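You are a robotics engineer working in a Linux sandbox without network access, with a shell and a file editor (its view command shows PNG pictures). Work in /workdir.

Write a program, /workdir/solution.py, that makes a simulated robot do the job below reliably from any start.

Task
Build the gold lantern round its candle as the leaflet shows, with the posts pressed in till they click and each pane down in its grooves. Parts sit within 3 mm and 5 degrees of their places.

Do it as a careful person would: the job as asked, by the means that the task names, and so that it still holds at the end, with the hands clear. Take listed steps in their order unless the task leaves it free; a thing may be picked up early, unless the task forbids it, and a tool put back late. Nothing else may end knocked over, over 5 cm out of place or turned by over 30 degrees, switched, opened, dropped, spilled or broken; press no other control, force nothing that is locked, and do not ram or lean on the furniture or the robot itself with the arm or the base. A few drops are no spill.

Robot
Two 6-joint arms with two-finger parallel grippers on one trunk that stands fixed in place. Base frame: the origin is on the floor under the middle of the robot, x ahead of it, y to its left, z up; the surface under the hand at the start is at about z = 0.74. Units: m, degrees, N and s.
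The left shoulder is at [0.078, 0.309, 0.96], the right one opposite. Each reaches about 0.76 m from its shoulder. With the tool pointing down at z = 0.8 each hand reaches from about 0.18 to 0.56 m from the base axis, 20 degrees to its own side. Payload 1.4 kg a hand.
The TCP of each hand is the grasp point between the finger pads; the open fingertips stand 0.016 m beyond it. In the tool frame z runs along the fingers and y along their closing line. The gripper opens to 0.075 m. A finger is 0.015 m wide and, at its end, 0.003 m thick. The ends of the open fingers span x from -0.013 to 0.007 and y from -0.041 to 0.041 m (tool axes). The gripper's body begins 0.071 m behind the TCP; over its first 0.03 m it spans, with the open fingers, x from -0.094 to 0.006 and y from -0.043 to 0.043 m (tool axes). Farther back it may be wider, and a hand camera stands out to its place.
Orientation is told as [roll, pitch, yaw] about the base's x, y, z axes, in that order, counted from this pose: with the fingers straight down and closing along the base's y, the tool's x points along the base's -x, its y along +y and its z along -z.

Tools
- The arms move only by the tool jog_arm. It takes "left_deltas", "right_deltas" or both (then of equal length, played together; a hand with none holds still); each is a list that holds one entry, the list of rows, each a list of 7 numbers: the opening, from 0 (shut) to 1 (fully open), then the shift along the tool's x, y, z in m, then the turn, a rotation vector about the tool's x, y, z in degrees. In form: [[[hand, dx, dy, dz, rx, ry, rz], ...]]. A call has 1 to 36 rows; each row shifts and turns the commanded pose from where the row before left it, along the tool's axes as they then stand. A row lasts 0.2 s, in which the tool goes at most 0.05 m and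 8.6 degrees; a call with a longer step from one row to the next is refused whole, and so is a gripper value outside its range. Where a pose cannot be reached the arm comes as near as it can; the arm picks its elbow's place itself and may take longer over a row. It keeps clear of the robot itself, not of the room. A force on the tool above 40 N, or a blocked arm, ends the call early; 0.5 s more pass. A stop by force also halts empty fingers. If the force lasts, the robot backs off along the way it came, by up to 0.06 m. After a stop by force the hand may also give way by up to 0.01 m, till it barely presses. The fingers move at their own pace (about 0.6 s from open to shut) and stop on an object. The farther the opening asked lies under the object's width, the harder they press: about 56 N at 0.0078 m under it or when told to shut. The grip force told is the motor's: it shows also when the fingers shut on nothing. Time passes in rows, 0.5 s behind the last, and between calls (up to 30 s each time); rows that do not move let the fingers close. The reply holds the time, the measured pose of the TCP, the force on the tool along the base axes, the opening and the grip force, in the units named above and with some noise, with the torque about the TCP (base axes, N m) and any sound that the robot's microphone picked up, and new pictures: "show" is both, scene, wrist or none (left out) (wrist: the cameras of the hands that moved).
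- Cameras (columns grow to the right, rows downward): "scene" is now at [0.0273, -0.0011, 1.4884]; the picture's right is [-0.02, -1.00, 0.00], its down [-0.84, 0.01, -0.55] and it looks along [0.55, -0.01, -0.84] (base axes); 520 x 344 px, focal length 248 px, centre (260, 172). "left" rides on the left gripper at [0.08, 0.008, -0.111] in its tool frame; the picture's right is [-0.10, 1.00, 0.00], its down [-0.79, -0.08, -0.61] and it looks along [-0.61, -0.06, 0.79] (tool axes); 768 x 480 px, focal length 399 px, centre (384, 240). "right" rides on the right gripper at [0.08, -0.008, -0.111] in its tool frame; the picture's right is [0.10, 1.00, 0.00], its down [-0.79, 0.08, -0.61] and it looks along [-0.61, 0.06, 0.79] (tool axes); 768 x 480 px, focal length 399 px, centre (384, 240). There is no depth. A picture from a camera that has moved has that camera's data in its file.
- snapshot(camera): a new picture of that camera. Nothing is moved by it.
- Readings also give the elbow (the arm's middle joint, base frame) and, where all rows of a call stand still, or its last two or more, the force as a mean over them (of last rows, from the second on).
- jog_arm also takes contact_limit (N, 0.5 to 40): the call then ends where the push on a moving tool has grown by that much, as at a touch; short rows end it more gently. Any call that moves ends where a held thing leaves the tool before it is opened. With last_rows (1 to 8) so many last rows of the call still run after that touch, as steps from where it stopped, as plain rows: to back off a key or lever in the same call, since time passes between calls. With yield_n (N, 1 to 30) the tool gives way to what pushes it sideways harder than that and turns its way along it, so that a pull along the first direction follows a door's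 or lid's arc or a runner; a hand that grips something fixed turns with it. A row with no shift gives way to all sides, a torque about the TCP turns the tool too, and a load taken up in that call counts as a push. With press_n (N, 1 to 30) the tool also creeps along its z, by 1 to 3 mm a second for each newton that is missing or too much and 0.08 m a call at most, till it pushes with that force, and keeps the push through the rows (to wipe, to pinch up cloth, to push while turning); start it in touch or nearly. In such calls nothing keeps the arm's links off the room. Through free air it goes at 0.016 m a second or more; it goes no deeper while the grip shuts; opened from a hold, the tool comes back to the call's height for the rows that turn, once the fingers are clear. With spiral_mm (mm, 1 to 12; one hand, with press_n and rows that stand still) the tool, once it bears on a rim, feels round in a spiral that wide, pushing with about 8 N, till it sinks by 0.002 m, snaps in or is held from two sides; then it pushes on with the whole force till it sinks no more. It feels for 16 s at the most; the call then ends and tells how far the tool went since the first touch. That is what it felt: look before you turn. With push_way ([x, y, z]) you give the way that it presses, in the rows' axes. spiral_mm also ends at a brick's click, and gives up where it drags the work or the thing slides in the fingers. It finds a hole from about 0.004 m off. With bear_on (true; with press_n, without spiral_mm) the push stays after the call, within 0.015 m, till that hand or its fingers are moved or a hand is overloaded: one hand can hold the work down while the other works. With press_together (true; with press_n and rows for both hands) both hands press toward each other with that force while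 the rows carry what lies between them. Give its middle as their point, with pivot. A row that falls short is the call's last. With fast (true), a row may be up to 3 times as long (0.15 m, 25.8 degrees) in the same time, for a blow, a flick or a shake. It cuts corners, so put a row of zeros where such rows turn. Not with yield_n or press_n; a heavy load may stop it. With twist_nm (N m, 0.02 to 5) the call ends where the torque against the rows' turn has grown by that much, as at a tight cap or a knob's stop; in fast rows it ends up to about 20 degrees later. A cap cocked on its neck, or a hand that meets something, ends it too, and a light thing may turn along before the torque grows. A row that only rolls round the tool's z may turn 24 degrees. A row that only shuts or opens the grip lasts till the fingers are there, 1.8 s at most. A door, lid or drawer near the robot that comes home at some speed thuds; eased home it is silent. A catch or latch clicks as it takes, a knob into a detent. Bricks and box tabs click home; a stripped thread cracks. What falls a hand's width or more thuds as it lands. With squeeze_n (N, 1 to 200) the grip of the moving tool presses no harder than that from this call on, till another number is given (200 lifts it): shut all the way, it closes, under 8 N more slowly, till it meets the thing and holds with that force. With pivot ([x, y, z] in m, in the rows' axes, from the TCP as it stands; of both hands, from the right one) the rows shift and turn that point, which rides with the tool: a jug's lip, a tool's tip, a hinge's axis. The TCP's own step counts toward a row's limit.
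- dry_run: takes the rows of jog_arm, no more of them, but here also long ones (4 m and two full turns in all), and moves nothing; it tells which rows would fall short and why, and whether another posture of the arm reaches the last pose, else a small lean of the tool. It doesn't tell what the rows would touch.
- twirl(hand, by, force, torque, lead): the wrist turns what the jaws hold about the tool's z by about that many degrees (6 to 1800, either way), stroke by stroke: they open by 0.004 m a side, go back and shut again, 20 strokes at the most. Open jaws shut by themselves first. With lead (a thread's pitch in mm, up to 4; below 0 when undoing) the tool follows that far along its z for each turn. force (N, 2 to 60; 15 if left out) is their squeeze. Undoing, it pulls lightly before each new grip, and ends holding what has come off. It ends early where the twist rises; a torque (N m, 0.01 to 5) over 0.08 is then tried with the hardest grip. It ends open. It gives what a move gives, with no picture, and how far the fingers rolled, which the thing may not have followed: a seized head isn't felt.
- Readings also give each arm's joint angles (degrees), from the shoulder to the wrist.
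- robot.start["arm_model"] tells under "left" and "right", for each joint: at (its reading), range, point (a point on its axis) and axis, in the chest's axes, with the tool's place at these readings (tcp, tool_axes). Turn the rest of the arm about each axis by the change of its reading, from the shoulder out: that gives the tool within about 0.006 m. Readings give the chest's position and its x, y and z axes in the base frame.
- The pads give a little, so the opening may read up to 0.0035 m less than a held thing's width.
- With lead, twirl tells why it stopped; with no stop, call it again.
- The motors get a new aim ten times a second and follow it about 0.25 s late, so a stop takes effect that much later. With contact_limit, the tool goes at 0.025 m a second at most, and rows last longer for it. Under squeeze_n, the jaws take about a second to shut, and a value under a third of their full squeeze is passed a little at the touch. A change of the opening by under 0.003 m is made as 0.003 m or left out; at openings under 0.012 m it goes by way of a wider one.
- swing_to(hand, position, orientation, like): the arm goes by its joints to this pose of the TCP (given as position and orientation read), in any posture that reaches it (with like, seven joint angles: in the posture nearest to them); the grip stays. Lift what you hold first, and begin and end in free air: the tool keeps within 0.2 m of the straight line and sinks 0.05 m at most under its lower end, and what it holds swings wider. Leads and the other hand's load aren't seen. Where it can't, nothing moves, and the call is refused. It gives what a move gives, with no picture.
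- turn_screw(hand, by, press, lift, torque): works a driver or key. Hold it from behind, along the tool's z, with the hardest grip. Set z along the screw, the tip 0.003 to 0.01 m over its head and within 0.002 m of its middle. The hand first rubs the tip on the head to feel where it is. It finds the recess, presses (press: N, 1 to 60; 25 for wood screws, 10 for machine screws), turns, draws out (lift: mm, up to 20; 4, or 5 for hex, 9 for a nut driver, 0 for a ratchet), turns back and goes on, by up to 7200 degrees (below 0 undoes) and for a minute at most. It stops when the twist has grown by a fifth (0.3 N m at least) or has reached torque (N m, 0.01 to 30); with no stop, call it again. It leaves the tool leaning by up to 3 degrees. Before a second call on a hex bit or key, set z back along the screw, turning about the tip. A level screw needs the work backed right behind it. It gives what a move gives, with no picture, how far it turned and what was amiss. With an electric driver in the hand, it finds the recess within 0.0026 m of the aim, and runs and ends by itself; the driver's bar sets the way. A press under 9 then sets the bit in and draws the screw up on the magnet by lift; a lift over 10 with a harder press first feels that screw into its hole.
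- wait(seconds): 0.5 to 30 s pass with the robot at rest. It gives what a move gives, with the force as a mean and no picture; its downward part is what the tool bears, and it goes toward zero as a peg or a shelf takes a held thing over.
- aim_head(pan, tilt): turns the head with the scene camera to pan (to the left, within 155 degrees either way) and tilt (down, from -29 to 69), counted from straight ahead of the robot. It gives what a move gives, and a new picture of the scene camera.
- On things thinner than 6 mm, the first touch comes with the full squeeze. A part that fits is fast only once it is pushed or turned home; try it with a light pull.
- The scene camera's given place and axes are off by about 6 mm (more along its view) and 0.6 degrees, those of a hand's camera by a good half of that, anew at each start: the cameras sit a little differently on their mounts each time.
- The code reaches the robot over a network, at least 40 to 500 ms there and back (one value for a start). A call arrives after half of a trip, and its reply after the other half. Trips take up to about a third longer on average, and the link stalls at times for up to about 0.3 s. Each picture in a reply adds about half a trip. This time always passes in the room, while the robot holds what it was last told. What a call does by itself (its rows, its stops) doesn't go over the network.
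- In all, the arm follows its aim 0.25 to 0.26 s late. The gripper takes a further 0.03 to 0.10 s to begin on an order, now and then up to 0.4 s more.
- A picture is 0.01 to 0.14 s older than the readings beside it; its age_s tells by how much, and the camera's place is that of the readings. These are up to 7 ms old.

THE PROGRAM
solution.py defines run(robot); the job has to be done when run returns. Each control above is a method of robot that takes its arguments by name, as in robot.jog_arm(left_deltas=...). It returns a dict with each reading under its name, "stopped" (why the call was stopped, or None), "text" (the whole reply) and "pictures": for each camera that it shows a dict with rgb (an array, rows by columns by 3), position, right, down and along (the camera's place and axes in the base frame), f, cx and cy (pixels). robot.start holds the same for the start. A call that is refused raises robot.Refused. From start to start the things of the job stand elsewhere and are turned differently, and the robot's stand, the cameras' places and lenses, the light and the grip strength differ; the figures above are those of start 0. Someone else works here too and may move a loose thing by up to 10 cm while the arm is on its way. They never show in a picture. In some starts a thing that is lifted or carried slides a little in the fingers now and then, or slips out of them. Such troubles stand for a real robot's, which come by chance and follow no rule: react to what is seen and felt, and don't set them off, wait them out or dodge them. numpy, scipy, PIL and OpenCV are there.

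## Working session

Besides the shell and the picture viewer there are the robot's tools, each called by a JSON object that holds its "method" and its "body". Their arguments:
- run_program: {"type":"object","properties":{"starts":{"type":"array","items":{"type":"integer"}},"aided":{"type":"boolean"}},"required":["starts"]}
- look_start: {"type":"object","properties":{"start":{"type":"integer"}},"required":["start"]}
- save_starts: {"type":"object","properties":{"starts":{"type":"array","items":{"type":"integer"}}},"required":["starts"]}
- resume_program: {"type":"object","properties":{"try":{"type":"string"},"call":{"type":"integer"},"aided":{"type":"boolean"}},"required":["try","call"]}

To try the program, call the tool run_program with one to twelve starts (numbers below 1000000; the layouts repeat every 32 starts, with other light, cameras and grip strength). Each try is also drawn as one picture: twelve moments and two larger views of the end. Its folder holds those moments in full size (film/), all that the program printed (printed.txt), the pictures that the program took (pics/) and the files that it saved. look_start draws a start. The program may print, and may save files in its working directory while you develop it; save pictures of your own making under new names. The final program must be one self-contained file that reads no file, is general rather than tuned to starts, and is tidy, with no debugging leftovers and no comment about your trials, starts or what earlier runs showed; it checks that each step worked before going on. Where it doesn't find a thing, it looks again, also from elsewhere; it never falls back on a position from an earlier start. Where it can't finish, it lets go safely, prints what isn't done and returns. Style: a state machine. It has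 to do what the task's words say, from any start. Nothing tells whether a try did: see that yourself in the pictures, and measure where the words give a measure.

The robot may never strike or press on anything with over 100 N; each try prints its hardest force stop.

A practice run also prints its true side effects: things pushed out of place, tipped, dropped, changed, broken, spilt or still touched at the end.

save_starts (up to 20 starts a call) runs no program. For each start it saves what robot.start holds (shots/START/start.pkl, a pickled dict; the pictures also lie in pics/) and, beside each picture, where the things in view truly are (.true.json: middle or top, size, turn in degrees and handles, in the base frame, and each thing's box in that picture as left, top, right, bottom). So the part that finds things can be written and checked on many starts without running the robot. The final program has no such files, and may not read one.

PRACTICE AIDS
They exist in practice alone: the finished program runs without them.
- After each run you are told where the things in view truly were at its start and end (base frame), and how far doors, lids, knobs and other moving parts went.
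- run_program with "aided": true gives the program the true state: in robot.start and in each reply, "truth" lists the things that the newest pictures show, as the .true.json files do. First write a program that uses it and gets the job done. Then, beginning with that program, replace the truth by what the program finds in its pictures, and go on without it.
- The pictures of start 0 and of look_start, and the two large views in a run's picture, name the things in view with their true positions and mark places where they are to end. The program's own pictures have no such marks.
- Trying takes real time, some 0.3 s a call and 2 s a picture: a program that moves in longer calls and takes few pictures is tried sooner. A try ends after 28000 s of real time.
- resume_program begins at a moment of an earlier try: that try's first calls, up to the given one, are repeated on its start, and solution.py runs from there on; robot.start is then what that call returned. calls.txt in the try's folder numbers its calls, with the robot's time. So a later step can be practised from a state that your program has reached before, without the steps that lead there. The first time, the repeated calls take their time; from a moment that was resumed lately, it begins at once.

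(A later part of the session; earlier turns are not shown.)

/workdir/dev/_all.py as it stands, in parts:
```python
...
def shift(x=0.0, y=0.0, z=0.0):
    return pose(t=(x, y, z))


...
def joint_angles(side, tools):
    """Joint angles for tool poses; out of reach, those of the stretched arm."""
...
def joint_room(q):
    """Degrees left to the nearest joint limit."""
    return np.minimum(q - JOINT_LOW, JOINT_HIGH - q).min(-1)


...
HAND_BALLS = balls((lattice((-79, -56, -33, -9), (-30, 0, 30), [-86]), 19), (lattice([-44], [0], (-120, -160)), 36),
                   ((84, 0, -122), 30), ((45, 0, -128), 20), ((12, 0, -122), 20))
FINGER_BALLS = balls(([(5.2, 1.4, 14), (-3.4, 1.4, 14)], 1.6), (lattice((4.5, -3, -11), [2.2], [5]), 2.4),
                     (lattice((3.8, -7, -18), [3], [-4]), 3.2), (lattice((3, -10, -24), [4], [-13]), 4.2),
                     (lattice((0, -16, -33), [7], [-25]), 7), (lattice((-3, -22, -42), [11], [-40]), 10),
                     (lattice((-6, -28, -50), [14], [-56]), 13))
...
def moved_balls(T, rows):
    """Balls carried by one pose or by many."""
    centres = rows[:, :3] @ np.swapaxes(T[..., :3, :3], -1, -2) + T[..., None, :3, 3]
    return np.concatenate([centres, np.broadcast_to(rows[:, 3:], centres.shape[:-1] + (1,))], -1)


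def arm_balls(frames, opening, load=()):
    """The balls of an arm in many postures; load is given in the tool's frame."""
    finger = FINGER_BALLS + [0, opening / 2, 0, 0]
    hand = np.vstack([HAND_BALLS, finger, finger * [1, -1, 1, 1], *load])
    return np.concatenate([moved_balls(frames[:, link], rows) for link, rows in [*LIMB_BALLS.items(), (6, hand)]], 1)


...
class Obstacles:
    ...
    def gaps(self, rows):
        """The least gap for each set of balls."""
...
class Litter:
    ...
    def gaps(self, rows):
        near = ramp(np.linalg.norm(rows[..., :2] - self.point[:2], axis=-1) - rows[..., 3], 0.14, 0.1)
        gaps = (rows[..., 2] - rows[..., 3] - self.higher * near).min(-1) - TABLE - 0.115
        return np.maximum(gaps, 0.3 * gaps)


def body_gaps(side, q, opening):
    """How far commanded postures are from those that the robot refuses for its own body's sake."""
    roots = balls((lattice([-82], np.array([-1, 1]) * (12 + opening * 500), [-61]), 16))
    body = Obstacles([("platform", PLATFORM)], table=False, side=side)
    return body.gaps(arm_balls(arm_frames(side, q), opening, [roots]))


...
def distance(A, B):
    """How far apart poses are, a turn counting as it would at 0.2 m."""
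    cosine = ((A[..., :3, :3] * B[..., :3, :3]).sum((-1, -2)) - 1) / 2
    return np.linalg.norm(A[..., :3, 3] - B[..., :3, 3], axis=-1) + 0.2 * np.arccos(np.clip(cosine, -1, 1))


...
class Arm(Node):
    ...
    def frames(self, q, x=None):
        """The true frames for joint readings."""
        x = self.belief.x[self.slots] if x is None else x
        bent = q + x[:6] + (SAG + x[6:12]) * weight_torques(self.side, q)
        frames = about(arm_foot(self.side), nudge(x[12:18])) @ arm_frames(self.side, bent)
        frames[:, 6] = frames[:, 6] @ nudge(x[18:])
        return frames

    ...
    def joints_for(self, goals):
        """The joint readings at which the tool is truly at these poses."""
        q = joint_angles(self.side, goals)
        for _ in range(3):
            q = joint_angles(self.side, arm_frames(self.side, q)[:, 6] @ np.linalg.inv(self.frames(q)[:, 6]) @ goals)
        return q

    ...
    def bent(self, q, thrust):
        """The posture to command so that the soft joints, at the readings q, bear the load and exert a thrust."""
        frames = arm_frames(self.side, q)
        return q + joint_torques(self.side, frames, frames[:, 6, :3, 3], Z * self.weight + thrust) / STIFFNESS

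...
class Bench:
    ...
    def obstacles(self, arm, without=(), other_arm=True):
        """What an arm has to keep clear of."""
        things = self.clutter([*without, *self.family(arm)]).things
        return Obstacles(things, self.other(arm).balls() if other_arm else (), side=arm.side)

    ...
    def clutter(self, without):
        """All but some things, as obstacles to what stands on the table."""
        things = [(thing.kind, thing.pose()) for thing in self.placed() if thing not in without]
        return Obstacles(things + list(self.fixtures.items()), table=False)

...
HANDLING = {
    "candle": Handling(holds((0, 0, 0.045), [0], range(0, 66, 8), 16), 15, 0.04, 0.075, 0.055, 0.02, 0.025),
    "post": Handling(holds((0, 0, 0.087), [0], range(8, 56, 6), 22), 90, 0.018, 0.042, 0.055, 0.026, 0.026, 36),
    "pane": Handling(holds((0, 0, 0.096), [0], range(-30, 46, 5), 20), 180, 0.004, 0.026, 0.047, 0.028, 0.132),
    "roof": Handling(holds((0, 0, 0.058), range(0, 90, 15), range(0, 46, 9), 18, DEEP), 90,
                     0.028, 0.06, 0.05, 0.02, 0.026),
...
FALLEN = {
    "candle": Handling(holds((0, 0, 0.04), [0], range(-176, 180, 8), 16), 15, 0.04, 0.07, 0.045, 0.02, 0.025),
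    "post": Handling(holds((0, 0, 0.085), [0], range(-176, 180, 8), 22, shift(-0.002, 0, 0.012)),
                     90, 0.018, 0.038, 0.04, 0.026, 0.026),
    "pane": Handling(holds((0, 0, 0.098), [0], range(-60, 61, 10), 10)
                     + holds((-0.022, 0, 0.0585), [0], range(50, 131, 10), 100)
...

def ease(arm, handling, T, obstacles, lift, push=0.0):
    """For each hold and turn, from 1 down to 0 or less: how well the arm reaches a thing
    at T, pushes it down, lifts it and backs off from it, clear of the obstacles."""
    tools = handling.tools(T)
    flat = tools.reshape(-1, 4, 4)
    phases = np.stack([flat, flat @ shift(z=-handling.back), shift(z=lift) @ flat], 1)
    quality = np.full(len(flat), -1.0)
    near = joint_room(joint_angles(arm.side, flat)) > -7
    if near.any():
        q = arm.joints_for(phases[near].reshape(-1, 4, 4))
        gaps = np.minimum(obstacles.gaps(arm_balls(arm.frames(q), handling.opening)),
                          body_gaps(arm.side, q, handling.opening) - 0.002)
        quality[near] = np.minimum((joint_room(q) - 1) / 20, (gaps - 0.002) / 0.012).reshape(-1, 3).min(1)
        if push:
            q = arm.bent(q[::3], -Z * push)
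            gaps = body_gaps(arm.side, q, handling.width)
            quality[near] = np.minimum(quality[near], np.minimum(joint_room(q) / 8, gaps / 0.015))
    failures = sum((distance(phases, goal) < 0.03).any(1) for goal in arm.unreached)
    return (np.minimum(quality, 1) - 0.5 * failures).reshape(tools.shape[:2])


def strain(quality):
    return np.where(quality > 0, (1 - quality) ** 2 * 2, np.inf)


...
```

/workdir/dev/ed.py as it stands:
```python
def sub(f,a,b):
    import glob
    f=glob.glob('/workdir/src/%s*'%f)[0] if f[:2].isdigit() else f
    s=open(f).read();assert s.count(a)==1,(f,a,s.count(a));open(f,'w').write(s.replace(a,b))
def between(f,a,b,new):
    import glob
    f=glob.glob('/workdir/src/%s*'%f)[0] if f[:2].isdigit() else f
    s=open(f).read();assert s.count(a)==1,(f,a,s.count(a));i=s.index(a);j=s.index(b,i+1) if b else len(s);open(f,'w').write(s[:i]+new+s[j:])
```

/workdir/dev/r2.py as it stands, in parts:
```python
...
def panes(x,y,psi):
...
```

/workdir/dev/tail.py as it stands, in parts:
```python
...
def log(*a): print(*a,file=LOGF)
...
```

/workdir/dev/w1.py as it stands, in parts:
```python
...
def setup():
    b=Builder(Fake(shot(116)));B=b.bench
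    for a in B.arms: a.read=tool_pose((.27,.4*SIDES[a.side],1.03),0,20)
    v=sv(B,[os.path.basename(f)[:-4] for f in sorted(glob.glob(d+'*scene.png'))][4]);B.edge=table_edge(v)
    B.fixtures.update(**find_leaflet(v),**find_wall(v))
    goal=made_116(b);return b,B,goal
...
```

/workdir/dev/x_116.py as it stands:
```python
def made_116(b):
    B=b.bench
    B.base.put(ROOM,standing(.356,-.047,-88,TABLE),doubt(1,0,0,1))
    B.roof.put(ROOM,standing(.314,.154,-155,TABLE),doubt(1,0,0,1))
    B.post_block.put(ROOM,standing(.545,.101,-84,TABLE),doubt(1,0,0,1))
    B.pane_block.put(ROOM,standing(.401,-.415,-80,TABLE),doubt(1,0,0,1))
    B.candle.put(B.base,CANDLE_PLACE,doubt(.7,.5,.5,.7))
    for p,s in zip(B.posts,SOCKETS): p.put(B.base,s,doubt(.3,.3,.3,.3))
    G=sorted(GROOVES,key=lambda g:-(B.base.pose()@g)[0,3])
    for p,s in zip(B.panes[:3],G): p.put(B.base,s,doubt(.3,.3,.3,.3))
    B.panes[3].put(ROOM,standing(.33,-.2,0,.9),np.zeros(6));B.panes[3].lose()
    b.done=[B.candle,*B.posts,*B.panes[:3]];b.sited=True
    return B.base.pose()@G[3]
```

{"method": "run_program", "body": {"starts": [116,115,121,112], "aided": true}}

```text
start 116: the program ran to its end; ended at 902 s after 637 calls; force stops 1, the hardest at 45 N; side effects: none; picture: runs/067_start116/film.png
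truly, at the start (base frame, m): lantern base middle [0.399, -0.06, 0.754], turned -70.0 degrees; lantern candle middle [0.364, -0.25, 0.78], turned 3.0 degrees; lantern roof middle [0.314, 0.154, 0.776], turned -155.0 degrees; trellis pane middle [0.328, -0.428, 0.804], turned -80.0 degrees; trellis pane middle [0.377, -0.419, 0.804], turned -80.0 degrees; trellis pane middle [0.426, -0.41, 0.804], turned -80.0 degrees; trellis pane middle [0.475, -0.401, 0.804], turned -80.0 degrees; lantern post middle [0.536, 0.19, 0.813], turned -84.0 degrees; lantern post middle [0.542, 0.131, 0.813], turned -84.0 degrees; lantern post middle [0.549, 0.071, 0.813], turned -84.0 degrees; lantern post middle [0.555, 0.011, 0.813], turned -84.0 degrees; slotted block middle [0.401, -0.415, 0.753], turned -80.0 degrees; lantern leaflet middle [0.728, -0.188, 0.873], turned -94.0 degrees; post block middle [0.545, 0.101, 0.75], turned -84.0 degrees
truly, at the end (base frame, m): lantern base middle [0.316, -0.066, 0.754], turned -101.0 degrees; lantern candle middle [0.316, -0.066, 0.8], turned 7.0 degrees; lantern roof middle [0.314, 0.154, 0.776], turned -155.0 degrees; trellis pane middle [0.328, -0.428, 0.804], turned -80.0 degrees; trellis pane middle [0.514, -0.242, 0.782], turned -159.0 degrees; trellis pane middle [0.326, -0.018, 0.818], turned -11.0 degrees; trellis pane middle [0.476, -0.401, 0.804], turned -80.0 degrees; lantern post middle [0.354, -0.122, 0.814], turned 169.0 degrees; lantern post middle [0.373, -0.028, 0.814], turned 168.0 degrees; lantern post middle [0.279, -0.009, 0.814], turned 168.0 degrees; lantern post middle [0.26, -0.103, 0.814], turned -11.0 degrees; slotted block middle [0.402, -0.415, 0.753], turned -80.0 degrees; large crystal ball middle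 [0.46, -0.675, 0.757], turned -90.0 degrees; post block middle [0.517, 0.109, 0.75], turned -83.0 degrees
561 set_pane Trouble: the right arm was halted: stopped in row 4 (right hand): the force on the tool passed its limit at 45 N (the readings are from after the stop); the commanded pose is now the measured one
578 set_pane Trouble: the right arm has no free way
586 set_pane Trouble: the right arm has no free way
593 set_pane Trouble: the right arm has no free way
600 set_pane Trouble: the right arm has no free way
607 set_pane Trouble: the right arm has no free way
613 set_pane Trouble: the right arm has no free way
619 set_pane Trouble: the right arm has no free way
625 set_pane Trouble: the right arm has no free way
631 set_pane Trouble: the right arm has no free way
Trouble: the right arm has no free way
Not done: pane (3), roof (1)
calls 637 pics 208 real s 1070 cpu 206

start 115: the program ran to its end; ended at 1983 s after 1478 calls; force stops 8, the hardest at 46 N; side effects: none; picture: runs/067_start115/film.png
truly, at the start (base frame, m): lantern base middle [0.47, -0.143, 0.754], turned -163.0 degrees; lantern candle middle [0.343, -0.092, 0.78], turned -98.0 degrees; lantern roof middle [0.377, 0.17, 0.776], turned 136.0 degrees; trellis pane middle [0.25, -0.436, 0.804], turned -82.0 degrees; trellis pane middle [0.3, -0.429, 0.804], turned -82.0 degrees; trellis pane middle [0.349, -0.422, 0.804], turned -82.0 degrees; trellis pane middle [0.399, -0.415, 0.804], turned -82.0 degrees; lantern post middle [0.558, 0.245, 0.813], turned -84.0 degrees; lantern post middle [0.564, 0.185, 0.813], turned -84.0 degrees; lantern post middle [0.571, 0.125, 0.813], turned -84.0 degrees; lantern post middle [0.577, 0.066, 0.813], turned -84.0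 degrees; slotted block middle [0.324, -0.425, 0.753], turned -82.0 degrees; post block middle [0.568, 0.155, 0.75], turned -84.0 degrees; lantern leaflet middle [0.757, -0.162, 0.873], turned -84.0 degrees
truly, at the end (base frame, m): lantern base middle [0.35, 0.005, 0.754], turned 177.0 degrees; lantern candle middle [0.35, 0.006, 0.8], turned -117.0 degrees; lantern roof middle [0.377, 0.17, 0.776], turned 136.0 degrees; trellis pane middle [0.252, -0.435, 0.804], turned -82.0 degrees; trellis pane middle [0.261, -0.281, 0.742], turned 1.0 degrees; trellis pane middle [0.353, 0.053, 0.818], turned -3.0 degrees; trellis pane middle [0.398, 0.003, 0.818], turned 87.0 degrees; lantern post middle [0.395, -0.045, 0.814], turned -93.0 degrees; lantern post middle [0.299, -0.04, 0.814], turned 177.0 degrees; lantern post middle [0.4, 0.051, 0.814], turned -93.0 degrees; lantern post middle [0.305, 0.056, 0.814], turned 177.0 degrees; slotted block middle [0.327, -0.425, 0.753], turned -82.0 degrees; post block middle [0.567, 0.155, 0.75], turned -84.0 degrees
351 set_pane Trouble: the right arm was halted: stopped in row 6 (right hand): the force on the tool passed its limit at 41 N (the readings are from after the stop); the commanded pose is now the measured one
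381 set_pane Trouble: the pane is not seen where it should be
428 set_pane Trouble: the pane is not seen where it should be
441 set_pane Trouble: the pane is not seen where it should be
Trouble: the pane is not seen where it should be
899 set_pane Trouble: the right arm was halted: stopped in row 4 (right hand): the force on the tool passed its limit at 44 N (the readings are from after the stop); the commanded pose is now the measured one
929 set_pane Trouble: the pane cannot be set in as it was held
1024 set_pane Trouble: the pane does not find its grooves
1066 set_pane Trouble: the right arm was halted: stopped in row 3 (right hand): the force on the tool passed its limit at 43 N (the readings are from after the stop); the commanded pose is now the measured one
1143 set_pane Trouble: the right arm was halted: stopped in row 5 (right hand): the force on the tool passed its limit at 43 N (the readings are from after the stop); the commanded pose is now the measured one
1188 set_pane Trouble: the right arm was halted: stopped in row 5 (right hand): the force on the tool passed its limit at 43 N (the readings are from after the stop); the commanded pose is now the measured one
1250 set_pane Trouble: the right arm was halted: stopped in row 4 (right hand): the force on the tool passed its limit at 42 N (the readings are from after the stop); the commanded pose is now the measured one
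1324 set_pane Trouble: the right arm was halted: stopped in row 5 (right hand): the force on the tool passed its limit at 46 N (the readings are from after the stop); the commanded pose is now the measured one
1353 set_pane Trouble: the pane cannot be set in as it was held
1452 set_pane Trouble: the right arm was halted: stopped in row 4 (right hand): the force on the tool passed its limit at 42 N (the readings are from after the stop); the commanded pose is now the measured one
Not done: pane (2), roof (1)
calls 1478 pics 421 real s 2584 cpu 332

start 121: the program ran to its end; ended at 1190 s after 839 calls; force stops 0; side effects: none; picture: runs/067_start121/film.png
truly, at the start (base frame, m): lantern base middle [0.469, 0.075, 0.754], turned -101.0 degrees; lantern candle middle [0.49, -0.052, 0.78], turned -54.0 degrees; lantern roof middle [0.371, 0.427, 0.776], turned 134.0 degrees; trellis pane middle [0.355, -0.189, 0.804], turned -86.0 degrees; trellis pane middle [0.405, -0.186, 0.804], turned -86.0 degrees; trellis pane middle [0.455, -0.183, 0.804], turned -86.0 degrees; trellis pane middle [0.505, -0.18, 0.804], turned -86.0 degrees; lantern post middle [0.531, 0.385, 0.813], turned -83.0 degrees; lantern post middle [0.539, 0.326, 0.813], turned -83.0 degrees; lantern post middle [0.547, 0.266, 0.813], turned -83.0 degrees; lantern post middle [0.554, 0.207, 0.813], turned -83.0 degrees; large crystal ball middle [0.51, -0.525, 0.757], turned -90.0 degrees; slotted block middle [0.43, -0.184, 0.753], turned -86.0 degrees; cross arm middle [0.375, -0.675, 0.761], turned -90.0 degrees; small crystal ball middle [0.51, -0.61, 0.755], turned -90.0 degrees; crystal drop middle [0.59, -0.555, 0.776], turned -90.0 degrees
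truly, at the end (base frame, m): lantern base middle [0.321, -0.014, 0.754], turned -87.0 degrees; lantern roof middle [0.321, -0.014, 0.908], turned 93.0 degrees; trellis pane middle [0.273, -0.016, 0.818], turned -87.0 degrees; lantern post middle [0.276, -0.064, 0.814], turned -177.0 degrees; lantern post middle [0.271, 0.031, 0.814], turned -177.0 degrees; large crystal ball middle [0.51, -0.525, 0.757], turned -90.0 degrees; slotted block middle [0.43, -0.184, 0.753], turned -86.0 degrees; post block middle [0.542, 0.296, 0.75], turned -83.0 degrees; cross arm middle [0.375, -0.675, 0.761], turned -90.0 degrees; small crystal ball middle [0.51, -0.61, 0.755], turned -90.0 degrees; crystal drop middle [0.59, -0.555, 0.776], turned -90.0 degrees; crystal drop middle [0.59, -0.605, 0.776], turned -90.0 degrees
13 site_base Trouble: the base is not seen where it should be
Trouble: the right arm was halted: stopped in row 13 (right hand): the held thing left the tool; the commanded pose is now the measured one
The pane has slipped out of the fingers.
Trouble: the pane does not go down into its place
Trouble: the pane is not seen where it should be
The lantern is built.
calls 839 pics 236 real s 1394 cpu 224

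start 112: the program ran to its end; ended at 1381 s after 986 calls; force stops 4, the hardest at 44 N; side effects: none; picture: runs/067_start112/film.png
truly, at the start (base frame, m): lantern base middle [0.331, -0.047, 0.754], turned 120.0 degrees; lantern candle middle [0.518, -0.061, 0.78], turned -109.0 degrees; lantern roof middle [0.311, 0.175, 0.776], turned -67.0 degrees; trellis pane middle [0.423, -0.335, 0.804], turned -110.0 degrees; trellis pane middle [0.47, -0.352, 0.804], turned -110.0 degrees; trellis pane middle [0.517, -0.37, 0.804], turned -110.0 degrees; trellis pane middle [0.563, -0.387, 0.804], turned -110.0 degrees; lantern post middle [0.538, 0.235, 0.813], turned -83.0 degrees; lantern post middle [0.545, 0.175, 0.813], turned -83.0 degrees; lantern post middle [0.552, 0.116, 0.813], turned -83.0 degrees; lantern post middle [0.559, 0.056, 0.813], turned -83.0 degrees; large crystal ball middle [0.46, -0.625, 0.757], turned -90.0 degrees; slotted block middle [0.493, -0.361, 0.753], turned -110.0 degrees; cross arm middle [0.325, -0.775, 0.761], turned -90.0 degrees; small crystal ball middle [0.46, -0.71, 0.755], turned -90.0 degrees; large crystal ball middle [0.455, -0.795, 0.757], turned -90.0 degrees
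truly, at the end (base frame, m): lantern base middle [0.356, -0.162, 0.807], turned 92.0 degrees; lantern candle middle [0.351, -0.235, 0.774], turned -147.0 degrees; lantern roof middle [0.311, 0.175, 0.776], turned -67.0 degrees; trellis pane middle [0.358, -0.222, 0.753], turned 2.0 degrees; trellis pane middle [0.346, -0.301, 0.79], turned -103.0 degrees; trellis pane middle [0.52, -0.371, 0.804], turned -110.0 degrees; trellis pane middle [0.567, -0.388, 0.804], turned -110.0 degrees; lantern post middle [0.31, -0.227, 0.85], turned 2.0 degrees; lantern post middle [0.406, -0.223, 0.85], turned 2.0 degrees; lantern post middle [0.31, -0.219, 0.754], turned -94.0 degrees; lantern post middle [0.406, -0.215, 0.754], turned 2.0 degrees; slotted block middle [0.496, -0.363, 0.753], turned -110.0 degrees; large crystal ball middle [0.46, -0.625, 0.757], turned -90.0 degrees; crystal drop middle [0.54, -0.655, 0.776], turned -90.0 degrees
396 set_pane Trouble: the right arm was halted: stopped in row 5 (right hand): the force on the tool passed its limit at 43 N (the readings are from after the stop); the commanded pose is now the measured one
416 set_pane Trouble: the right arm was halted: stopped in row 4 (right hand): the held thing left the tool; the commanded pose is now the measured one
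The pane has slipped out of the fingers.
585 set_pane Trouble: the right arm was halted: stopped in row 6 (right hand): the force on the tool passed its limit at 41 N (the readings are from after the stop); the commanded pose is now the measured one
630 set_pane Trouble: the right arm was halted: stopped in row 6 (right hand): the force on the tool passed its limit at 44 N (the readings are from after the stop); the commanded pose is now the measured one
679 set_pane Trouble: the right arm was halted: stopped in row 4 (right hand): the force on the tool passed its limit at 43 N (the readings are from after the stop); the commanded pose is now the measured one
773 set_pane Trouble: the pane does not go down into its place
782 recover Trouble: the right arm cannot reach there
785 recover Trouble: the right arm cannot reach there
788 recover Trouble: the right arm cannot reach there
866 find Trouble: the candle is not found
913 find Trouble: the candle is not found
922 find Trouble: the right arm has no free way
Trouble: the pane does not go down into its place
Not done: pane (3), roof (1)
calls 985 pics 290 real s 2171 cpu 368
```

```bash
cd /workdir; f=runs/067_start115/log.txt; n=$(grep -n "t TROUBLE" $f | head -1 | cut -d: -f1); m=$(grep -n "t STOOD" $f | head -1 | cut -d: -f1); sed -n "$m,$((n+3))p" $f | cut -c1-200 | tail -75
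```

```text
 295 t STOOD [ 285.99 -239.51  782.4 ] [ 0.23 -0.97 -0.  ]
 295 t STATE find
 297 t374.8 r 34 rows sum [  93.9  -98.5 -188.1] at [ 273.8 -391.2 1027.1] F [0.8, 0.8, -0.8] op 0.0403   
 303 t387.1 r 9 rows sum [124.4 169.4 102.1] at [ 239.6 -206.   896. ] F [-0.1, -0.3, 0.9] op 0.0749   
 305 t392.4 l 21 rows sum [-196.1 -233.4  133.6] at [268.  -18.6 997.8] F [-0.9, 0.9, 0.4] op 0.0749   
 309 LOOK s l r base:228/0.93 roof:41/0.98 postB:44/1.00 paneB:175/0.94 candle:48/1.00 post0:167/0.93 post1:264/0.88 post2:68/0.99 post3:37/0.86 pane0:56/0.93 pane1:198/0.85 pane2:156/0.89   0.4s
     TRY pane3 0.30 370/0.77  [ 284.98 -238.86  782.05] [-0.23  0.97  0.  ]
     TRY pane3 0.30 454/0.45  [ 269.13 -226.32  797.4 ] [-0.25  0.1   0.96]
     TRY pane3 0.18 388/0.53  [ 280.68 -223.76  798.53] [ 0. -0.  1.]
     TRY pane3 0.30 457/0.50  [ 268.11 -227.78  798.82] [-0.23 -0.01  0.97]
 309 t FOUND [ 284.98 -238.86  782.05] [-0.23  0.97  0.  ]
 309 t STATE set_pane
 311 t408.3 l 19 rows sum [ 212.3  217.  -140.9] at [ 271.7  297.5 1032.5] F [0.5, 0.8, 0.0] op 0.0749   
 313 t414.5 r 25 rows sum [-58.  -16.9  46.1] at [ 289.5 -213.4  856.4] F [-0.3, 0.1, -0.1] op 0.04   
 314 LOOK r base:50/0.96 post0:74/0.97 post2:6/1.00 pane3:109/0.89   0.1s
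 315 t416.0 r 2 rows sum [-1.1  1.4 14.8] at [ 289.3 -217.1  841.5] F [0.3, 0.2, 0.5] op 0.04   
       miss [1.4  2.75 2.98] [ 0.27 -0.13 -0.33] lead [-0.72 -1.36 -1.51]
     settle 1 calls, left [-1.2  -1.99 -3.6   0.06 -0.24  0.37]
 316 t417.3 r 3 rows sum [-0.3  1.9 20.7] at [ 289.6 -223.1  822.1] F [0.0, 0.4, 0.2] op 0.04   
       miss [0.32 2.92 1.43] [ 0.4  -0.03 -0.24] lead [-0.9  -2.84 -2.24]
 317 LOOK r base:34/1.00 post0:44/0.98 pane3:114/0.94   0.1s
 318 t418.8 r 2 rows sum [1.3 1.3 7.5] at [ 289.4 -229.2  815.6] F [1.0, 0.6, -1.1] op 0.04   
       miss [-0.06 -0.56  0.6 ] [-0.25  0.16 -0.02] lead [-0.85 -2.61 -2.48]
     settle 1 calls, left [ 0.7   0.18 -0.39 -0.21  0.21 -0.06]
 319 t420.1 r 2 rows sum [0. 0. 0.] at [ 289.4 -229.1  815.5] F [-0.4, 0.5, -0.2] op 0.0032   
 320 t421.8 r 5 rows sum [ 11.   -3.2 -29.7] at [ 290.  -229.5  845.3] F [0.1, 1.1, -0.7] op 0.0032   
       miss [ 0.27 -0.3   1.98] [-0.13  0.1  -0.1 ] lead [-0.22  0.11 -0.92]
     settle 1 calls, left [ 0.92 -0.35 -1.65 -0.15  0.1   0.05]
 321 LOOK r base:85/0.94 post0:59/0.98 post2:3/1.00 pane3:53/0.89   0.1s
 323 t429.6 r 29 rows sum [ -37.8 -131.7 -133.3] at [410.5 -59.7 962.7] F [-0.1, 1.1, -0.6] op 0.0032   
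 324 LOOK r post3:27/0.63 pane3:52/0.77   0.1s
 326 t435.2 l 14 rows sum [  41.  -354.2   34.8] at [267.7 -57.1 949.2] F [0.3, -1.7, 0.6] op 0.0749   
 329 LOOK r l base:14/1.00 roof:16/0.94 postB:103/0.99 candle:51/0.98 post0:124/0.82 post1:70/0.97 post2:95/0.75 post3:86/0.78 pane3:291/0.74   0.2s
 330 t437.8 r 4 rows sum [13.  -1.1  4.4] at [411.3 -59.8 947.4] F [1.0, -0.5, 0.2] op 0.0032   
       miss [1.7  2.25 3.15] [-0.17 -0.49 -0.17] lead [-0.6  -1.21 -1.6 ]
 332 LOOK r l base:14/1.00 roof:16/0.94 postB:103/0.99 candle:50/1.00 post0:124/0.77 post1:70/0.97 post2:116/0.76 post3:98/0.83 pane3:305/0.73   0.2s
 333 t441.9 r 1 rows sum [5.7 0.  0. ] at [411.7 -61.6 942.6] F [-2.3, 0.0, 1.1] op 0.0032   
       miss [1.24 1.08 2.42] [-0.01 -0.2  -0.11] lead [-1.12 -1.74 -2.82]
 334 t442.8 r 1 rows sum [3.6 0.5 0.9] at [411.3 -61.6 938.9] F [0.0, 0.5, 0.7] op 0.0032   
       miss [0.74 0.94 1.34] [ 0.12 -0.06  0.03] lead [-1.49 -2.15 -3.47]
 335 t443.7 r 1 rows sum [ 0.8  0.4 -0.2] at [410.  -62.1 937.1] F [-0.5, 1.1, 0.0] op 0.0032   
       miss [-0.61  0.46 -0.42] [0.13 0.06 0.  ] lead [-1.23 -2.33 -3.23]
     settle 2 calls, left [ 0.46  0.58 -0.45  0.06 -0.14 -0.  ]
 336 t444.6 r 1 rows sum [ 2.2 -0.3  0.6] at [410.7 -62.3 935.4] F [-0.2, 1.1, 0.8] op 0.0032   
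       miss [0.25 0.22 0.39] [ 0.14 -0.03 -0.  ] lead [-1.35 -2.38 -3.4 ]
 337 t445.4 r 1 rows sum [2.6 0.1 0.6] at [410.  -63.4 931.2] F [-2.0, 1.0, -0.4] op 0.0032   
       miss [-0.55 -0.82 -1.3 ] [-0.02  0.15  0.12] lead [-1.18 -1.99 -2.75]
 338 t446.3 r 1 rows sum [ 0.6 -0.1 -1.9] at [410.2 -65.6 931.6] F [-1.8, 1.5, -1.1] op 0.0032   
       miss [-0.32 -0.47 -0.2 ] [0.12 0.09 0.16] lead [-1.08 -1.71 -2.62]
 339 t447.2 r 1 rows sum [ 0.2 -0.  -0. ] at [410.4 -64.4 931.6] F [1.0, -0.8, -0.3] op 0.0032   
       miss [-0.15  1.16  0.08] [0.2  0.13 0.08] lead [-1.08 -2.2  -2.63]
 340 t448.1 r 1 rows sum [2.1 0.  0.6] at [410.3 -64.4 931.2] F [-0.5, 0.6, -0.6] op 0.0032   
       miss [-0.19  0.66  1.83] [0.1  0.13 0.07] lead [-1.06 -2.49 -3.52]
 341 t448.9 r 1 rows sum [ 3.2 -0.1  1.6] at [409.2 -64.3 929.7] F [-1.1, 1.4, 0.0] op 0.0032   
       miss [-1.1   0.47  3.28] [ 0.6  -0.02  0.18] lead [-0.53 -2.47 -5.05]
 342 t450.0 r 2 rows sum [ 2.9 -0.5  2. ] at [409.4 -62.9 925.4] F [-0.6, -0.4, 0.0] op 0.0032   
       miss [-0.84  0.72  0.72] [0.4  0.12 0.07] lead [-0.18 -2.71 -5.35]
 344 LOOK r l base:14/1.00 roof:17/0.94 postB:103/0.99 candle:50/1.00 post0:147/0.78 post1:89/0.93 post2:99/0.81 post3:109/0.92 pane3:275/0.70   0.2s
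 345 t454.1 r 2 rows sum [ 3.6 -0.8  5.5] at [408.9 -60.4 917.6] F [-0.7, 0.6, -0.8] op 0.0032   
       miss [-1.55 -1.24 -2.33] [-0.12  0.36  0.14] lead [ 0.42 -2.25 -4.22]
 346 t455.2 r 2 rows sum [12.6 -0.8  5.6] at [409.6 -59.8 905.6] F [2.6, 0.2, -0.5] op 0.0032   
       miss [-0.83 -0.85  0.42] [-0.25  0.61 -0.46] lead [ 0.66 -2.08 -4.44]
 347 t456.5 r 3 rows sum [18.5 -0.6  7.9] at [409.  -59.4 886. ] F [0.5, -0.5, 0.1] op 0.0032   
       miss [-0.97 -0.64  0.74] [-0.35  0.1   0.18] lead [ 1.22 -2.13 -4.85]
 348 t457.8 r 3 rows sum [18.8 -0.8  7.8] at [408.8 -58.6 877.7] F [-2.1, -4.0, 7.6] op 0.0032   
       miss [-1.19  0.75 12.75] [0.34 0.11 0.37] lead [  1.79  -2.43 -11.18]
 349 t459.3 r 4 rows sum [24.5 -1.   9.6] at [410.1 -57.5 876.4] F [-6.5, -8.0, 14.1] op 0.0032   
       miss [-0.96  6.16 34.19] [5.15 0.76 1.04] lead [  1.7   -3.81 -26.6 ]
 350 t461.2 r 6 rows sum [32.  -0.5  9.9] at [411.7 -56.1 875.4] F [-8.7, -14.1, 25.4] op 0.0032   
       miss [-0.64  9.94 53.04] [8.03 1.62 1.78] lead [  0.97  -7.48 -49.54]
 351 t463.1 r 6 rows sum [31.6  0.1  7. ] at [409.4 -56.8 882. ] F [-1.9, -1.3, 3.6] op 0.0032 stopped in row 6 (right hand): the force on the tool passed its limit at 41 N (the readings are from afte
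 351 t TROUBLE Trouble('the right arm was halted: stopped in row 6 (right hand): the force on the tool passed its limit at 41 N (the readings are from after the stop); the commanded pose is now the me
 351 t STATE recover
 352 t464.0 r 1 rows sum [-2.8 -0.3  0.1] at [409.6 -56.8 882.1] F [-1.3, -2.2, 2.0] op 0.0032  ['stops so far: 1, the hardest at 41 N'] 
 353 t465.3 r 3 rows sum [-19.6   1.1  -3.8] at [410.  -56.7 886.1] F [-0.8, 0.4, -2.1] op 0.0032  ['stops so far: 1, the hardest at 41 N'] 
```

```bash
cd /workdir && cat > dev/w4.py <<'EOF'
from w1 import *
b,B,goal=setup();th=B.panes[3]
ob=B.clutter([th])
for name,H in(('HANDLING',HANDLING['pane']),('FALLEN',FALLEN['pane'])):
    print(name)
    for h in H.holds:
        out=[]
        for op in(H.opening,H.width):
            f=FINGER_BALLS+[0,op/2,0,0];rows=moved_balls(goal@h,np.vstack([HAND_BALLS,f,f*[1,-1,1,1]]));out.append(ob.gaps(rows)*1000)
        print('  %4.0f'%np.degrees(np.arctan2(h[0,2],-h[2,2])),np.array(out),end=';')
    print()
EOF
cd dev && python w4.py; cd ..; for s in 116 112 121; do echo == $s; grep "t STOOD\|FOUND\|t TROUBLE\|STOP \|LEFT pane\|STANDING" runs/067_start$s/log.txt | cut -c1-150 | head -42; done
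```

```text
HANDLING
   -30 [-3.85 -7.  ];   -25 [-2.62 -7.  ];   -20 [-1.08 -7.  ];   -15 [ 1.   -6.23];   -10 [ 4.16 -3.39];    -5 [6.27 0.43];     0 [8.78 4.31];     5 [11.76  8.2 ];    10 [15.   12.06];    15 [18.39 15.88];    20 [21.85 19.67];    25 [19.42 17.03];    30 [17.1  14.08];    35 [14.85 10.21];    40 [11.82  6.35];    45 [8.68 2.52];
FALLEN
   -60 [-9.3 -9.3];   -50 [-11.14 -11.14];   -40 [-5.83 -7.  ];   -30 [-3.85 -7.  ];   -20 [-1.06 -7.  ];   -10 [ 5.21 -1.94];     0 [12.85  5.81];    10 [20.25 13.46];    20 [23.04 20.2 ];    30 [21.26 14.78];    40 [14.2   7.94];    50 [6.02 0.48];    60 [-2.1  -5.35];    50 [-9.15 -9.15];    60 [-7.3 -7.3];    70 [-8.28 -8.28];    80 [-8.87 -8.87];    90 [-3.  -7.2];   100 [-3.83 -7.2 ];   110 [-5.88 -7.2 ];   120 [-8.29 -8.29];   130 [-6.23 -7.2 ];  -130 [-21.84 -21.84];  -120 [-14.5 -14.5];  -110 [-31.53 -31.53];  -100 [-39.86 -39.86];   -90 [-34.78 -34.78];   -80 [-33.39 -33.39];   -70 [-11.68 -11.68];   -60 [-8.29 -8.29];   -50 [-6.23 -7.2 ];
== 116
 298 t STANDING
   LEFT pane2 right [-0.33 -0.06 -0.29 -0.08 -0.11  0.12] [ 0.7  -0.33  0.   -0.    0.   -0.09]
   LEFT pane2 right [-0.11 -1.38  0.47  0.03 -0.16  0.12] [-1.75 -1.25  0.    0.01 -0.   -0.27]
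 349 t STOOD [ 313.12 -240.54  782.4 ] [-0.87  0.5   0.  ]
 361 t NOTFOUND [ 364.07 -263.87  958.5 ] [0. 0. 1.]
 367 t NOTFOUND [ 364.07 -263.87  958.5 ] [0. 0. 1.]
 375 t NOTFOUND [ 364.07 -263.87  958.5 ] [0. 0. 1.]
 381 t NOTFOUND [ 364.07 -263.87  958.5 ] [0. 0. 1.]
 387 t FOUND [ 313.3  -240.24  781.79] [-0.87  0.5  -0.  ]
   LEFT pane2 right [-0.12  1.45  0.44  0.4  -0.07 -0.02] [ 0.17  0.73 -0.    0.   -0.   -0.27]
   LEFT pane2 right [ 0.57  0.14  0.09 -0.17 -0.12  0.07] [ 0.24 -0.01 -0.04 -0.29  0.14  0.08]
 461 t STANDING
   LEFT pane1 right [ 1.77  1.03 -0.    0.25 -0.09  0.17] [ 2.8   1.4   0.   -0.    0.   -0.13]
   LEFT pane1 right [ 0.12  1.33 -0.72  0.09  0.2   0.03] [-1.02  2.03  0.   -0.   -0.    0.  ]
 511 t STOOD [ 504.61 -241.07  782.4 ] [ 0.36 -0.93  0.  ]
 523 t FOUND [ 505.67 -242.45  781.79] [ 0.35 -0.94  0.01]
 561 t TROUBLE Trouble('the right arm was halted: stopped in row 4 (right hand): the force on the tool passed its limit at 45 N (the readings are from
 578 t TROUBLE NoWay('the right arm has no free way')
 586 t TROUBLE NoWay('the right arm has no free way')
 593 t TROUBLE NoWay('the right arm has no free way')
 600 t TROUBLE NoWay('the right arm has no free way')
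 607 t TROUBLE NoWay('the right arm has no free way')
 613 t TROUBLE NoWay('the right arm has no free way')
 619 t TROUBLE NoWay('the right arm has no free way')
 625 t TROUBLE NoWay('the right arm has no free way')
 631 t TROUBLE NoWay('the right arm has no free way')
== 112
 282 t STANDING
   LEFT pane3 right [-1.74 -2.49  1.34 -0.29  0.32 -0.  ] [-1.57 -3.3   0.   -0.01  0.   -0.18]
   LEFT pane3 right [ 1.76  0.26  1.41 -0.11  0.08 -0.03] [ 2.84 -0.67  0.   -0.    0.    0.01]
 330 t STOOD [ 280.39 -242.46  782.4 ] [ 0.19 -0.98 -0.  ]
 342 t FOUND [ 281.51 -242.54  781.98] [-0.2   0.98  0.01]
 396 t TROUBLE Trouble('the right arm was halted: stopped in row 5 (right hand): the force on the tool passed its limit at 43 N (the readings are from
 416 t TROUBLE Trouble('the right arm was halted: stopped in row 4 (right hand): the held thing left the tool; the commanded pose is now the measured 
 433 t FOUND [ 273.41 -200.33  781.92] [ 0.24 -0.97 -0.  ]
   LEFT pane3 right [ 0.61  0.38  0.06  0.14 -0.18 -0.07] [ 0.4   0.04 -0.3  -0.39  0.14 -0.02]
 482 t STANDING
   LEFT pane2 right [-3.13 -1.15  1.61 -0.04  0.64  0.17] [-3.31 -1.03  0.   -0.    0.    0.05]
   LEFT pane2 right [ 2.62  0.45  1.73 -0.02 -0.18  0.22] [ 2.7   1.27 -0.   -0.01  0.   -0.07]
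 535 t STOOD [ 343.21 -297.78  782.4 ] [ 0.33 -0.95 -0.  ]
 547 t FOUND [ 345.26 -299.61  782.  ] [ 0.33 -0.94  0.  ]
 585 t TROUBLE Trouble('the right arm was halted: stopped in row 6 (right hand): the force on the tool passed its limit at 41 N (the readings are from
 630 t TROUBLE Trouble('the right arm was halted: stopped in row 6 (right hand): the force on the tool passed its limit at 44 N (the readings are from
 679 t TROUBLE Trouble('the right arm was halted: stopped in row 4 (right hand): the force on the tool passed its limit at 43 N (the readings are from
 704 t NOTFOUND [360.42 -51.44 749.96] [0. 0. 1.]
 707 t NOTFOUND [360.42 -51.44 749.96] [0. 0. 1.]
 712 t FOUND [ 365.68 -146.35  809.12] [ 0.23 -0.97  0.1 ]
 773 t TROUBLE Trouble('the pane does not go down into its place')
 782 t TROUBLE Trouble('the right arm cannot reach there')
 785 t TROUBLE Trouble('the right arm cannot reach there')
 788 t TROUBLE Trouble('the right arm cannot reach there')
 810 t NOTFOUND [ 357.88 -161.93  808.55] [ 0.21 -0.97  0.12]
 815 t NOTFOUND [ 357.88 -161.93  808.55] [ 0.21 -0.97  0.12]
 820 t NOTFOUND [ 357.88 -161.93  808.55] [ 0.21 -0.97  0.12]
 825 t NOTFOUND [ 357.88 -161.93  808.55] [ 0.21 -0.97  0.12]
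 830 t FOUND [ 354.94 -163.27  808.41] [ 0.21 -0.97  0.12]
 841 t NOTFOUND [ 365.91 -202.29  813.24] [ 0.21 -0.97  0.12]
 846 t NOTFOUND [ 365.91 -202.29  813.24] [ 0.21 -0.97  0.12]
 851 t NOTFOUND [ 365.91 -202.29  813.24] [ 0.21 -0.97  0.12]
 856 t NOTFOUND [ 365.91 -202.29  813.24] [ 0.21 -0.97  0.12]
 861 t NOTFOUND [ 365.91 -202.29  813.24] [ 0.21 -0.97  0.12]
 866 t NOTFOUND [ 365.91 -202.29  813.24] [ 0.21 -0.97  0.12]
 866 t TROUBLE Trouble('the candle is not found')
 888 t NOTFOUND [ 365.91 -202.29  813.24] [ 0.21 -0.97  0.12]
 893 t NOTFOUND [ 365.91 -202.29  813.24] [ 0.21 -0.97  0.12]
 898 t NOTFOUND [ 365.91 -202.29  813.24] [ 0.21 -0.97  0.12]
 903 t NOTFOUND [ 365.91 -202.29  813.24] [ 0.21 -0.97  0.12]
 908 t NOTFOUND [ 365.91 -202.29  813.24] [ 0.21 -0.97  0.12]
 913 t NOTFOUND [ 365.91 -202.29  813.24] [ 0.21 -0.97  0.12]
== 121
  13 t TROUBLE Trouble('the base is not seen where it should be')
 271 t STANDING
   LEFT pane1 right [-0.92  2.62 -0.17  0.29  0.11  0.11] [-0.54  3.41  0.   -0.    0.   -0.06]
   LEFT pane1 right [ 0.98 -0.05  0.52 -0.11 -0.08  0.03] [ 1.34  0.6   0.   -0.    0.    0.27]
 320 t STOOD [ 384.81 -328.53  782.4 ] [ 0.07  1.   -0.  ]
 332 t FOUND [ 385.63 -327.29  782.18] [-0.07 -1.   -0.  ]
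   LEFT pane1 right [ 0.35  0.04 -0.2  -0.29  0.03 -0.21] [-0.02 -0.21 -0.13 -0.27  0.07 -0.06]
 390 t STANDING
   LEFT pane2 right [ 0.68  0.44  1.32  0.15 -0.21  0.17] [0.83 0.35 0.   0.01 0.   0.07]
 451 t NOTFOUND [ 505.13 -293.45  837.26] [-0.98 -0.19 -0.02]
 457 t NOTFOUND [ 505.13 -293.45  837.26] [-0.98 -0.19 -0.02]
 465 t NOTFOUND [ 505.13 -293.45  837.26] [-0.98 -0.19 -0.02]
 471 t FOUND [ 543.35 -280.85  782.12] [-0.97 -0.22 -0.  ]
   LEFT pane2 right [-1.18  1.82 -0.08  0.23 -0.13  0.21] [-1.59  2.02  0.    0.01  0.   -0.05]
   LEFT pane2 right [-0.56  0.78  0.09  0.27  0.01 -0.27] [-0.45  0.23  0.45 -0.2   0.01 -0.24]
 549 t STANDING
   LEFT pane0 left [ 0.01 -0.04 -0.32  0.15 -0.01 -0.2 ] [ 0.01 -0.08 -0.14 -0.36 -0.07 -0.13]
 666 t STANDING
 715 t FOUND [520.87  70.99 741.68] [-0.35 -0.94 -0.  ]
     STOP 0.95 base [343.01  56.75] [-0.05  1.  ] left [ 0.34  0.   -0.94] station [410.97 134.88] -175 off [178.35 -62.85  -0.12   0.25  -0.1  156.85
     STOP 0.36 base [343.2   56.78] [-0.05  1.  ] left [ 0.34  0.   -0.94] station [339.93 125.2 ] -177 off [  70.62    2.67    0.27    0.42    0.19 -
     STOP 0.15 base [343.37  56.8 ] [-0.05  1.  ] left [ 0.34  0.   -0.94] station [340.12 125.22] -177 off [ -1.31   0.17  -0.22   0.42   0.29 179.03
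   LEFT pane3 left [ 2.19 -0.06  1.89 -0.02 -0.36  0.2 ] [ 0.08  0.17  0.38  0.09 -0.12  0.17]
```

```bash
cd /workdir/dev && cat > e1.py <<'EOF'
from ed import *
between('52','def ease(','def strain','''def ease(arm, handling, T, obstacles, lift, push=0.0):
    """For each hold and turn, from 1 down to 0 or less: how well the arm reaches a thing
    at T, shuts on it, pushes it down, lifts it and backs off from it, clear of the obstacles."""
    tools = handling.tools(T)
    flat = tools.reshape(-1, 4, 4)
    phases = np.stack([flat, flat @ shift(z=-handling.back), shift(z=lift) @ flat], 1)
    quality = np.full(len(flat), -1.0)
    near = joint_room(joint_angles(arm.side, flat)) > -7
    if near.any():
        q = arm.joints_for(phases[near].reshape(-1, 4, 4))
        gaps = np.minimum(obstacles.gaps(arm_balls(arm.frames(q), handling.opening)),
                          body_gaps(arm.side, q, handling.opening) - 0.002)
        quality[near] = np.minimum((joint_room(q) - 1) / 20, (gaps - 0.002) / 0.012).reshape(-1, 3).min(1)
        quality[near] -= 9 * (obstacles.gaps(arm_balls(arm.frames(q[::3]), handling.width)) < -0.001)
        if push:
            q = arm.bent(q[::3], -Z * push)
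            gaps = body_gaps(arm.side, q, handling.width)
            quality[near] = np.minimum(quality[near], np.minimum(joint_room(q) / 8, gaps / 0.015))
    failures = sum((distance(phases, goal) < 0.03).any(1) for goal in arm.unreached)
    return (np.minimum(quality, 1) - 0.5 * failures).reshape(tools.shape[:2])


''')
sub('52','''        quality[near] -= 9 * (obstacles.gaps(arm_balls(arm.frames(q[::3]), handling.width)) < -0.001)
''','''        shut = obstacles.gaps(arm_balls(arm.frames(q[::3]), handling.width))
        quality[near] = np.minimum(quality[near], np.where(shut < -0.001, -1, 1))
''')
EOF
python e1.py; cat > w5.py <<'EOF'
import glob,re,numpy as np
out=[]
for f in sorted(glob.glob('/workdir/runs/0[4-6]*/log.txt')):
    if '/067_' in f: continue
    L=open(f).read().split('\n');st=None
    for i,l in enumerate(L):
        if 'LEFT pane' in l:
            m=[];j=i
            while j>0 and len(m)<9 and i-j<45:
                j-=1
                if L[j].strip().startswith('miss'): m.append(float(re.findall(r'-?\d+\.?\d*',L[j].split(']')[0])[2]))
            if len(m)==9: out.append((max(m[1:]),f.split('/')[-2],np.round(m[:0:-1]).tolist()))
out.sort(reverse=True);print(len(out),np.percentile([o[0] for o in out],[50,90,99]))
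for o in out[:10]: print(o)
EOF
python w5.py; cd ..; sed -n "$(grep -n 't STOOD' runs/067_start116/log.txt | head -1 | cut -d: -f1),+60p" runs/067_start116/log.txt | grep "TRY\|FOUND" | cut -c1-120; grep -A200 "^ 390 t STANDING" runs/067_start121/log.txt | grep "TRY\|FOUND" | cut -c1-120 | head -30
```

```text
161 [2.43  4.09  8.674]
(21.12, '066_start116', [1.0, 2.0, 8.0, 21.0, -5.0, -0.0, 3.0, 4.0])
(11.71, '047_start3', [4.0, 1.0, 2.0, 1.0, 1.0, 0.0, 7.0, 12.0])
(6.65, '053_start72', [0.0, 1.0, 1.0, 1.0, 0.0, 1.0, 2.0, 7.0])
(5.41, '062_start107', [0.0, 0.0, 1.0, 5.0, 0.0, 1.0, 2.0, 2.0])
(4.98, '062_start107', [-0.0, 1.0, 5.0, 1.0, 1.0, -0.0, 0.0, 2.0])
(4.74, '053_start75', [-1.0, -1.0, 2.0, 5.0, 2.0, 1.0, 0.0, 1.0])
(4.72, '053_start64', [-1.0, 0.0, 5.0, 0.0, 0.0, 0.0, -1.0, 2.0])
(4.42, '057_start80', [-1.0, -1.0, 1.0, 4.0, 2.0, -0.0, 1.0, 2.0])
(4.42, '046_start26', [-2.0, -1.0, -0.0, 2.0, 4.0, 3.0, 3.0, 2.0])
(4.35, '059_start89', [1.0, -0.0, -2.0, 4.0, 1.0, 1.0, -0.0, 2.0])
     TRY pane2 0.21 236/0.47  [ 302.11 -235.58  782.49] [ 0.86 -0.51  0.  ]
     TRY pane2 0.20 230/0.63  [ 320.83 -242.14  782.03] [-0.86  0.5  -0.  ]
     TRY pane2 0.17 232/0.50  [ 299.01 -231.97  798.58] [-0.   -0.01  1.  ]
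     TRY pane2 0.15 225/0.47  [ 305.58 -233.83  798.39] [0. 0. 1.]
     TRY pane2 0.13 231/0.39  [ 316.59 -242.38  798.58] [-0.  0.  1.]
     TRY pane2 0.13 230/0.41  [ 332.64 -245.88  798.7 ] [0. 0. 1.]
 361 t NOTFOUND [ 364.07 -263.87  958.5 ] [0. 0. 1.]
     TRY pane2 0.07 132/0.79  [ 314.95 -240.92  781.92] [ 0.87 -0.5   0.  ]
     TRY pane2 0.09 131/0.76  [ 313.23 -240.15  782.22] [-0.87  0.5  -0.  ]
     TRY pane2 0.09 133/0.77  [ 312.26 -239.84  782.35] [-0.87  0.5  -0.  ]
     TRY pane2 0.08 134/0.76  [ 317.1  -241.63  781.82] [ 0.87 -0.5   0.01]
     TRY pane2 0.02 135/0.47  [ 296.2  -231.26  798.6 ] [-0.   -0.01  1.  ]
     TRY pane2 -0.02 133/0.47  [ 332.33 -249.72  798.48] [0. 0. 1.]
 367 t NOTFOUND [ 364.07 -263.87  958.5 ] [0. 0. 1.]
 375 t NOTFOUND [ 364.07 -263.87  958.5 ] [0. 0. 1.]
 381 t NOTFOUND [ 364.07 -263.87  958.5 ] [0. 0. 1.]
     TRY pane2 0.30 462/0.84  [ 313.3  -240.24  781.79] [-0.87  0.5  -0.  ]
     TRY pane2 0.30 459/0.83  [ 312.81 -240.03  781.79] [ 0.87 -0.5   0.  ]
 387 t FOUND [ 313.3  -240.24  781.79] [-0.87  0.5  -0.  ]
     TRY pane2 0.03 174/0.87  [ 542.84 -280.66  782.34] [-0.97 -0.22 -0.  ]
     TRY pane2 -0.00 175/0.87  [ 543.62 -280.48  782.25] [-0.97 -0.22 -0.  ]
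     TRY pane2 -0.05 183/0.32  [ 528.95 -277.25  801.82] [-0.14  0.04  0.99]
     TRY pane2 -0.04 191/0.29  [ 532.64 -278.27  798.77] [-0.17  0.01  0.99]
     TRY pane2 -0.06 170/0.31  [ 526.69 -271.48  805.12] [-0.3   0.02  0.95]
     TRY pane2 -0.38 279/0.17  [ 549.71 -283.32  786.15] [-0.85  0.35  0.4 ]
 451 t NOTFOUND [ 505.13 -293.45  837.26] [-0.98 -0.19 -0.02]
     TRY pane2 0.17 282/0.77  [ 545.14 -279.17  782.39] [ 0.97  0.22 -0.  ]
     TRY pane2 -0.02 288/0.36  [ 527.54 -270.15  799.35] [-0.24  0.1   0.97]
     TRY pane2 -0.02 197/0.39  [ 528.73 -271.46  802.04] [-0.32  0.01  0.95]
     TRY pane2 -0.01 190/0.38  [ 539.37 -278.81  796.82] [-0.93 -0.25  0.28]
     TRY pane2 -0.23 305/0.20  [ 539.49 -278.26  784.94] [-0.66  0.54  0.52]
     TRY pane2 -0.02 172/0.23  [ 547.91 -259.7   779.35] [-0.85  0.13  0.51]
 457 t NOTFOUND [ 505.13 -293.45  837.26] [-0.98 -0.19 -0.02]
     TRY pane2 0.03 320/0.33  [ 519.95 -217.6   822.5 ] [ 0.23 -0.91  0.35]
     TRY pane2 0.03 278/0.29  [ 519.23 -213.26  826.71] [-0.29 -0.68  0.67]
 465 t NOTFOUND [ 505.13 -293.45  837.26] [-0.98 -0.19 -0.02]
     TRY pane2 0.30 355/0.75  [ 543.35 -280.85  782.12] [-0.97 -0.22 -0.  ]
     TRY pane2 0.10 427/0.32  [ 524.14 -274.73  803.53] [-0.09 -0.03  1.  ]
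     TRY pane2 0.15 397/0.46  [ 532.05 -281.84  794.05] [0.08 0.   1.  ]
     TRY pane2 0.30 267/0.29  [ 570.81 -282.84  774.45] [-0.82  0.49  0.31]
     TRY pane2 0.30 316/0.28  [ 561.68 -283.48  784.03] [-0.75  0.58  0.34]
 471 t FOUND [ 543.35 -280.85  782.12] [-0.97 -0.22 -0.  ]
```

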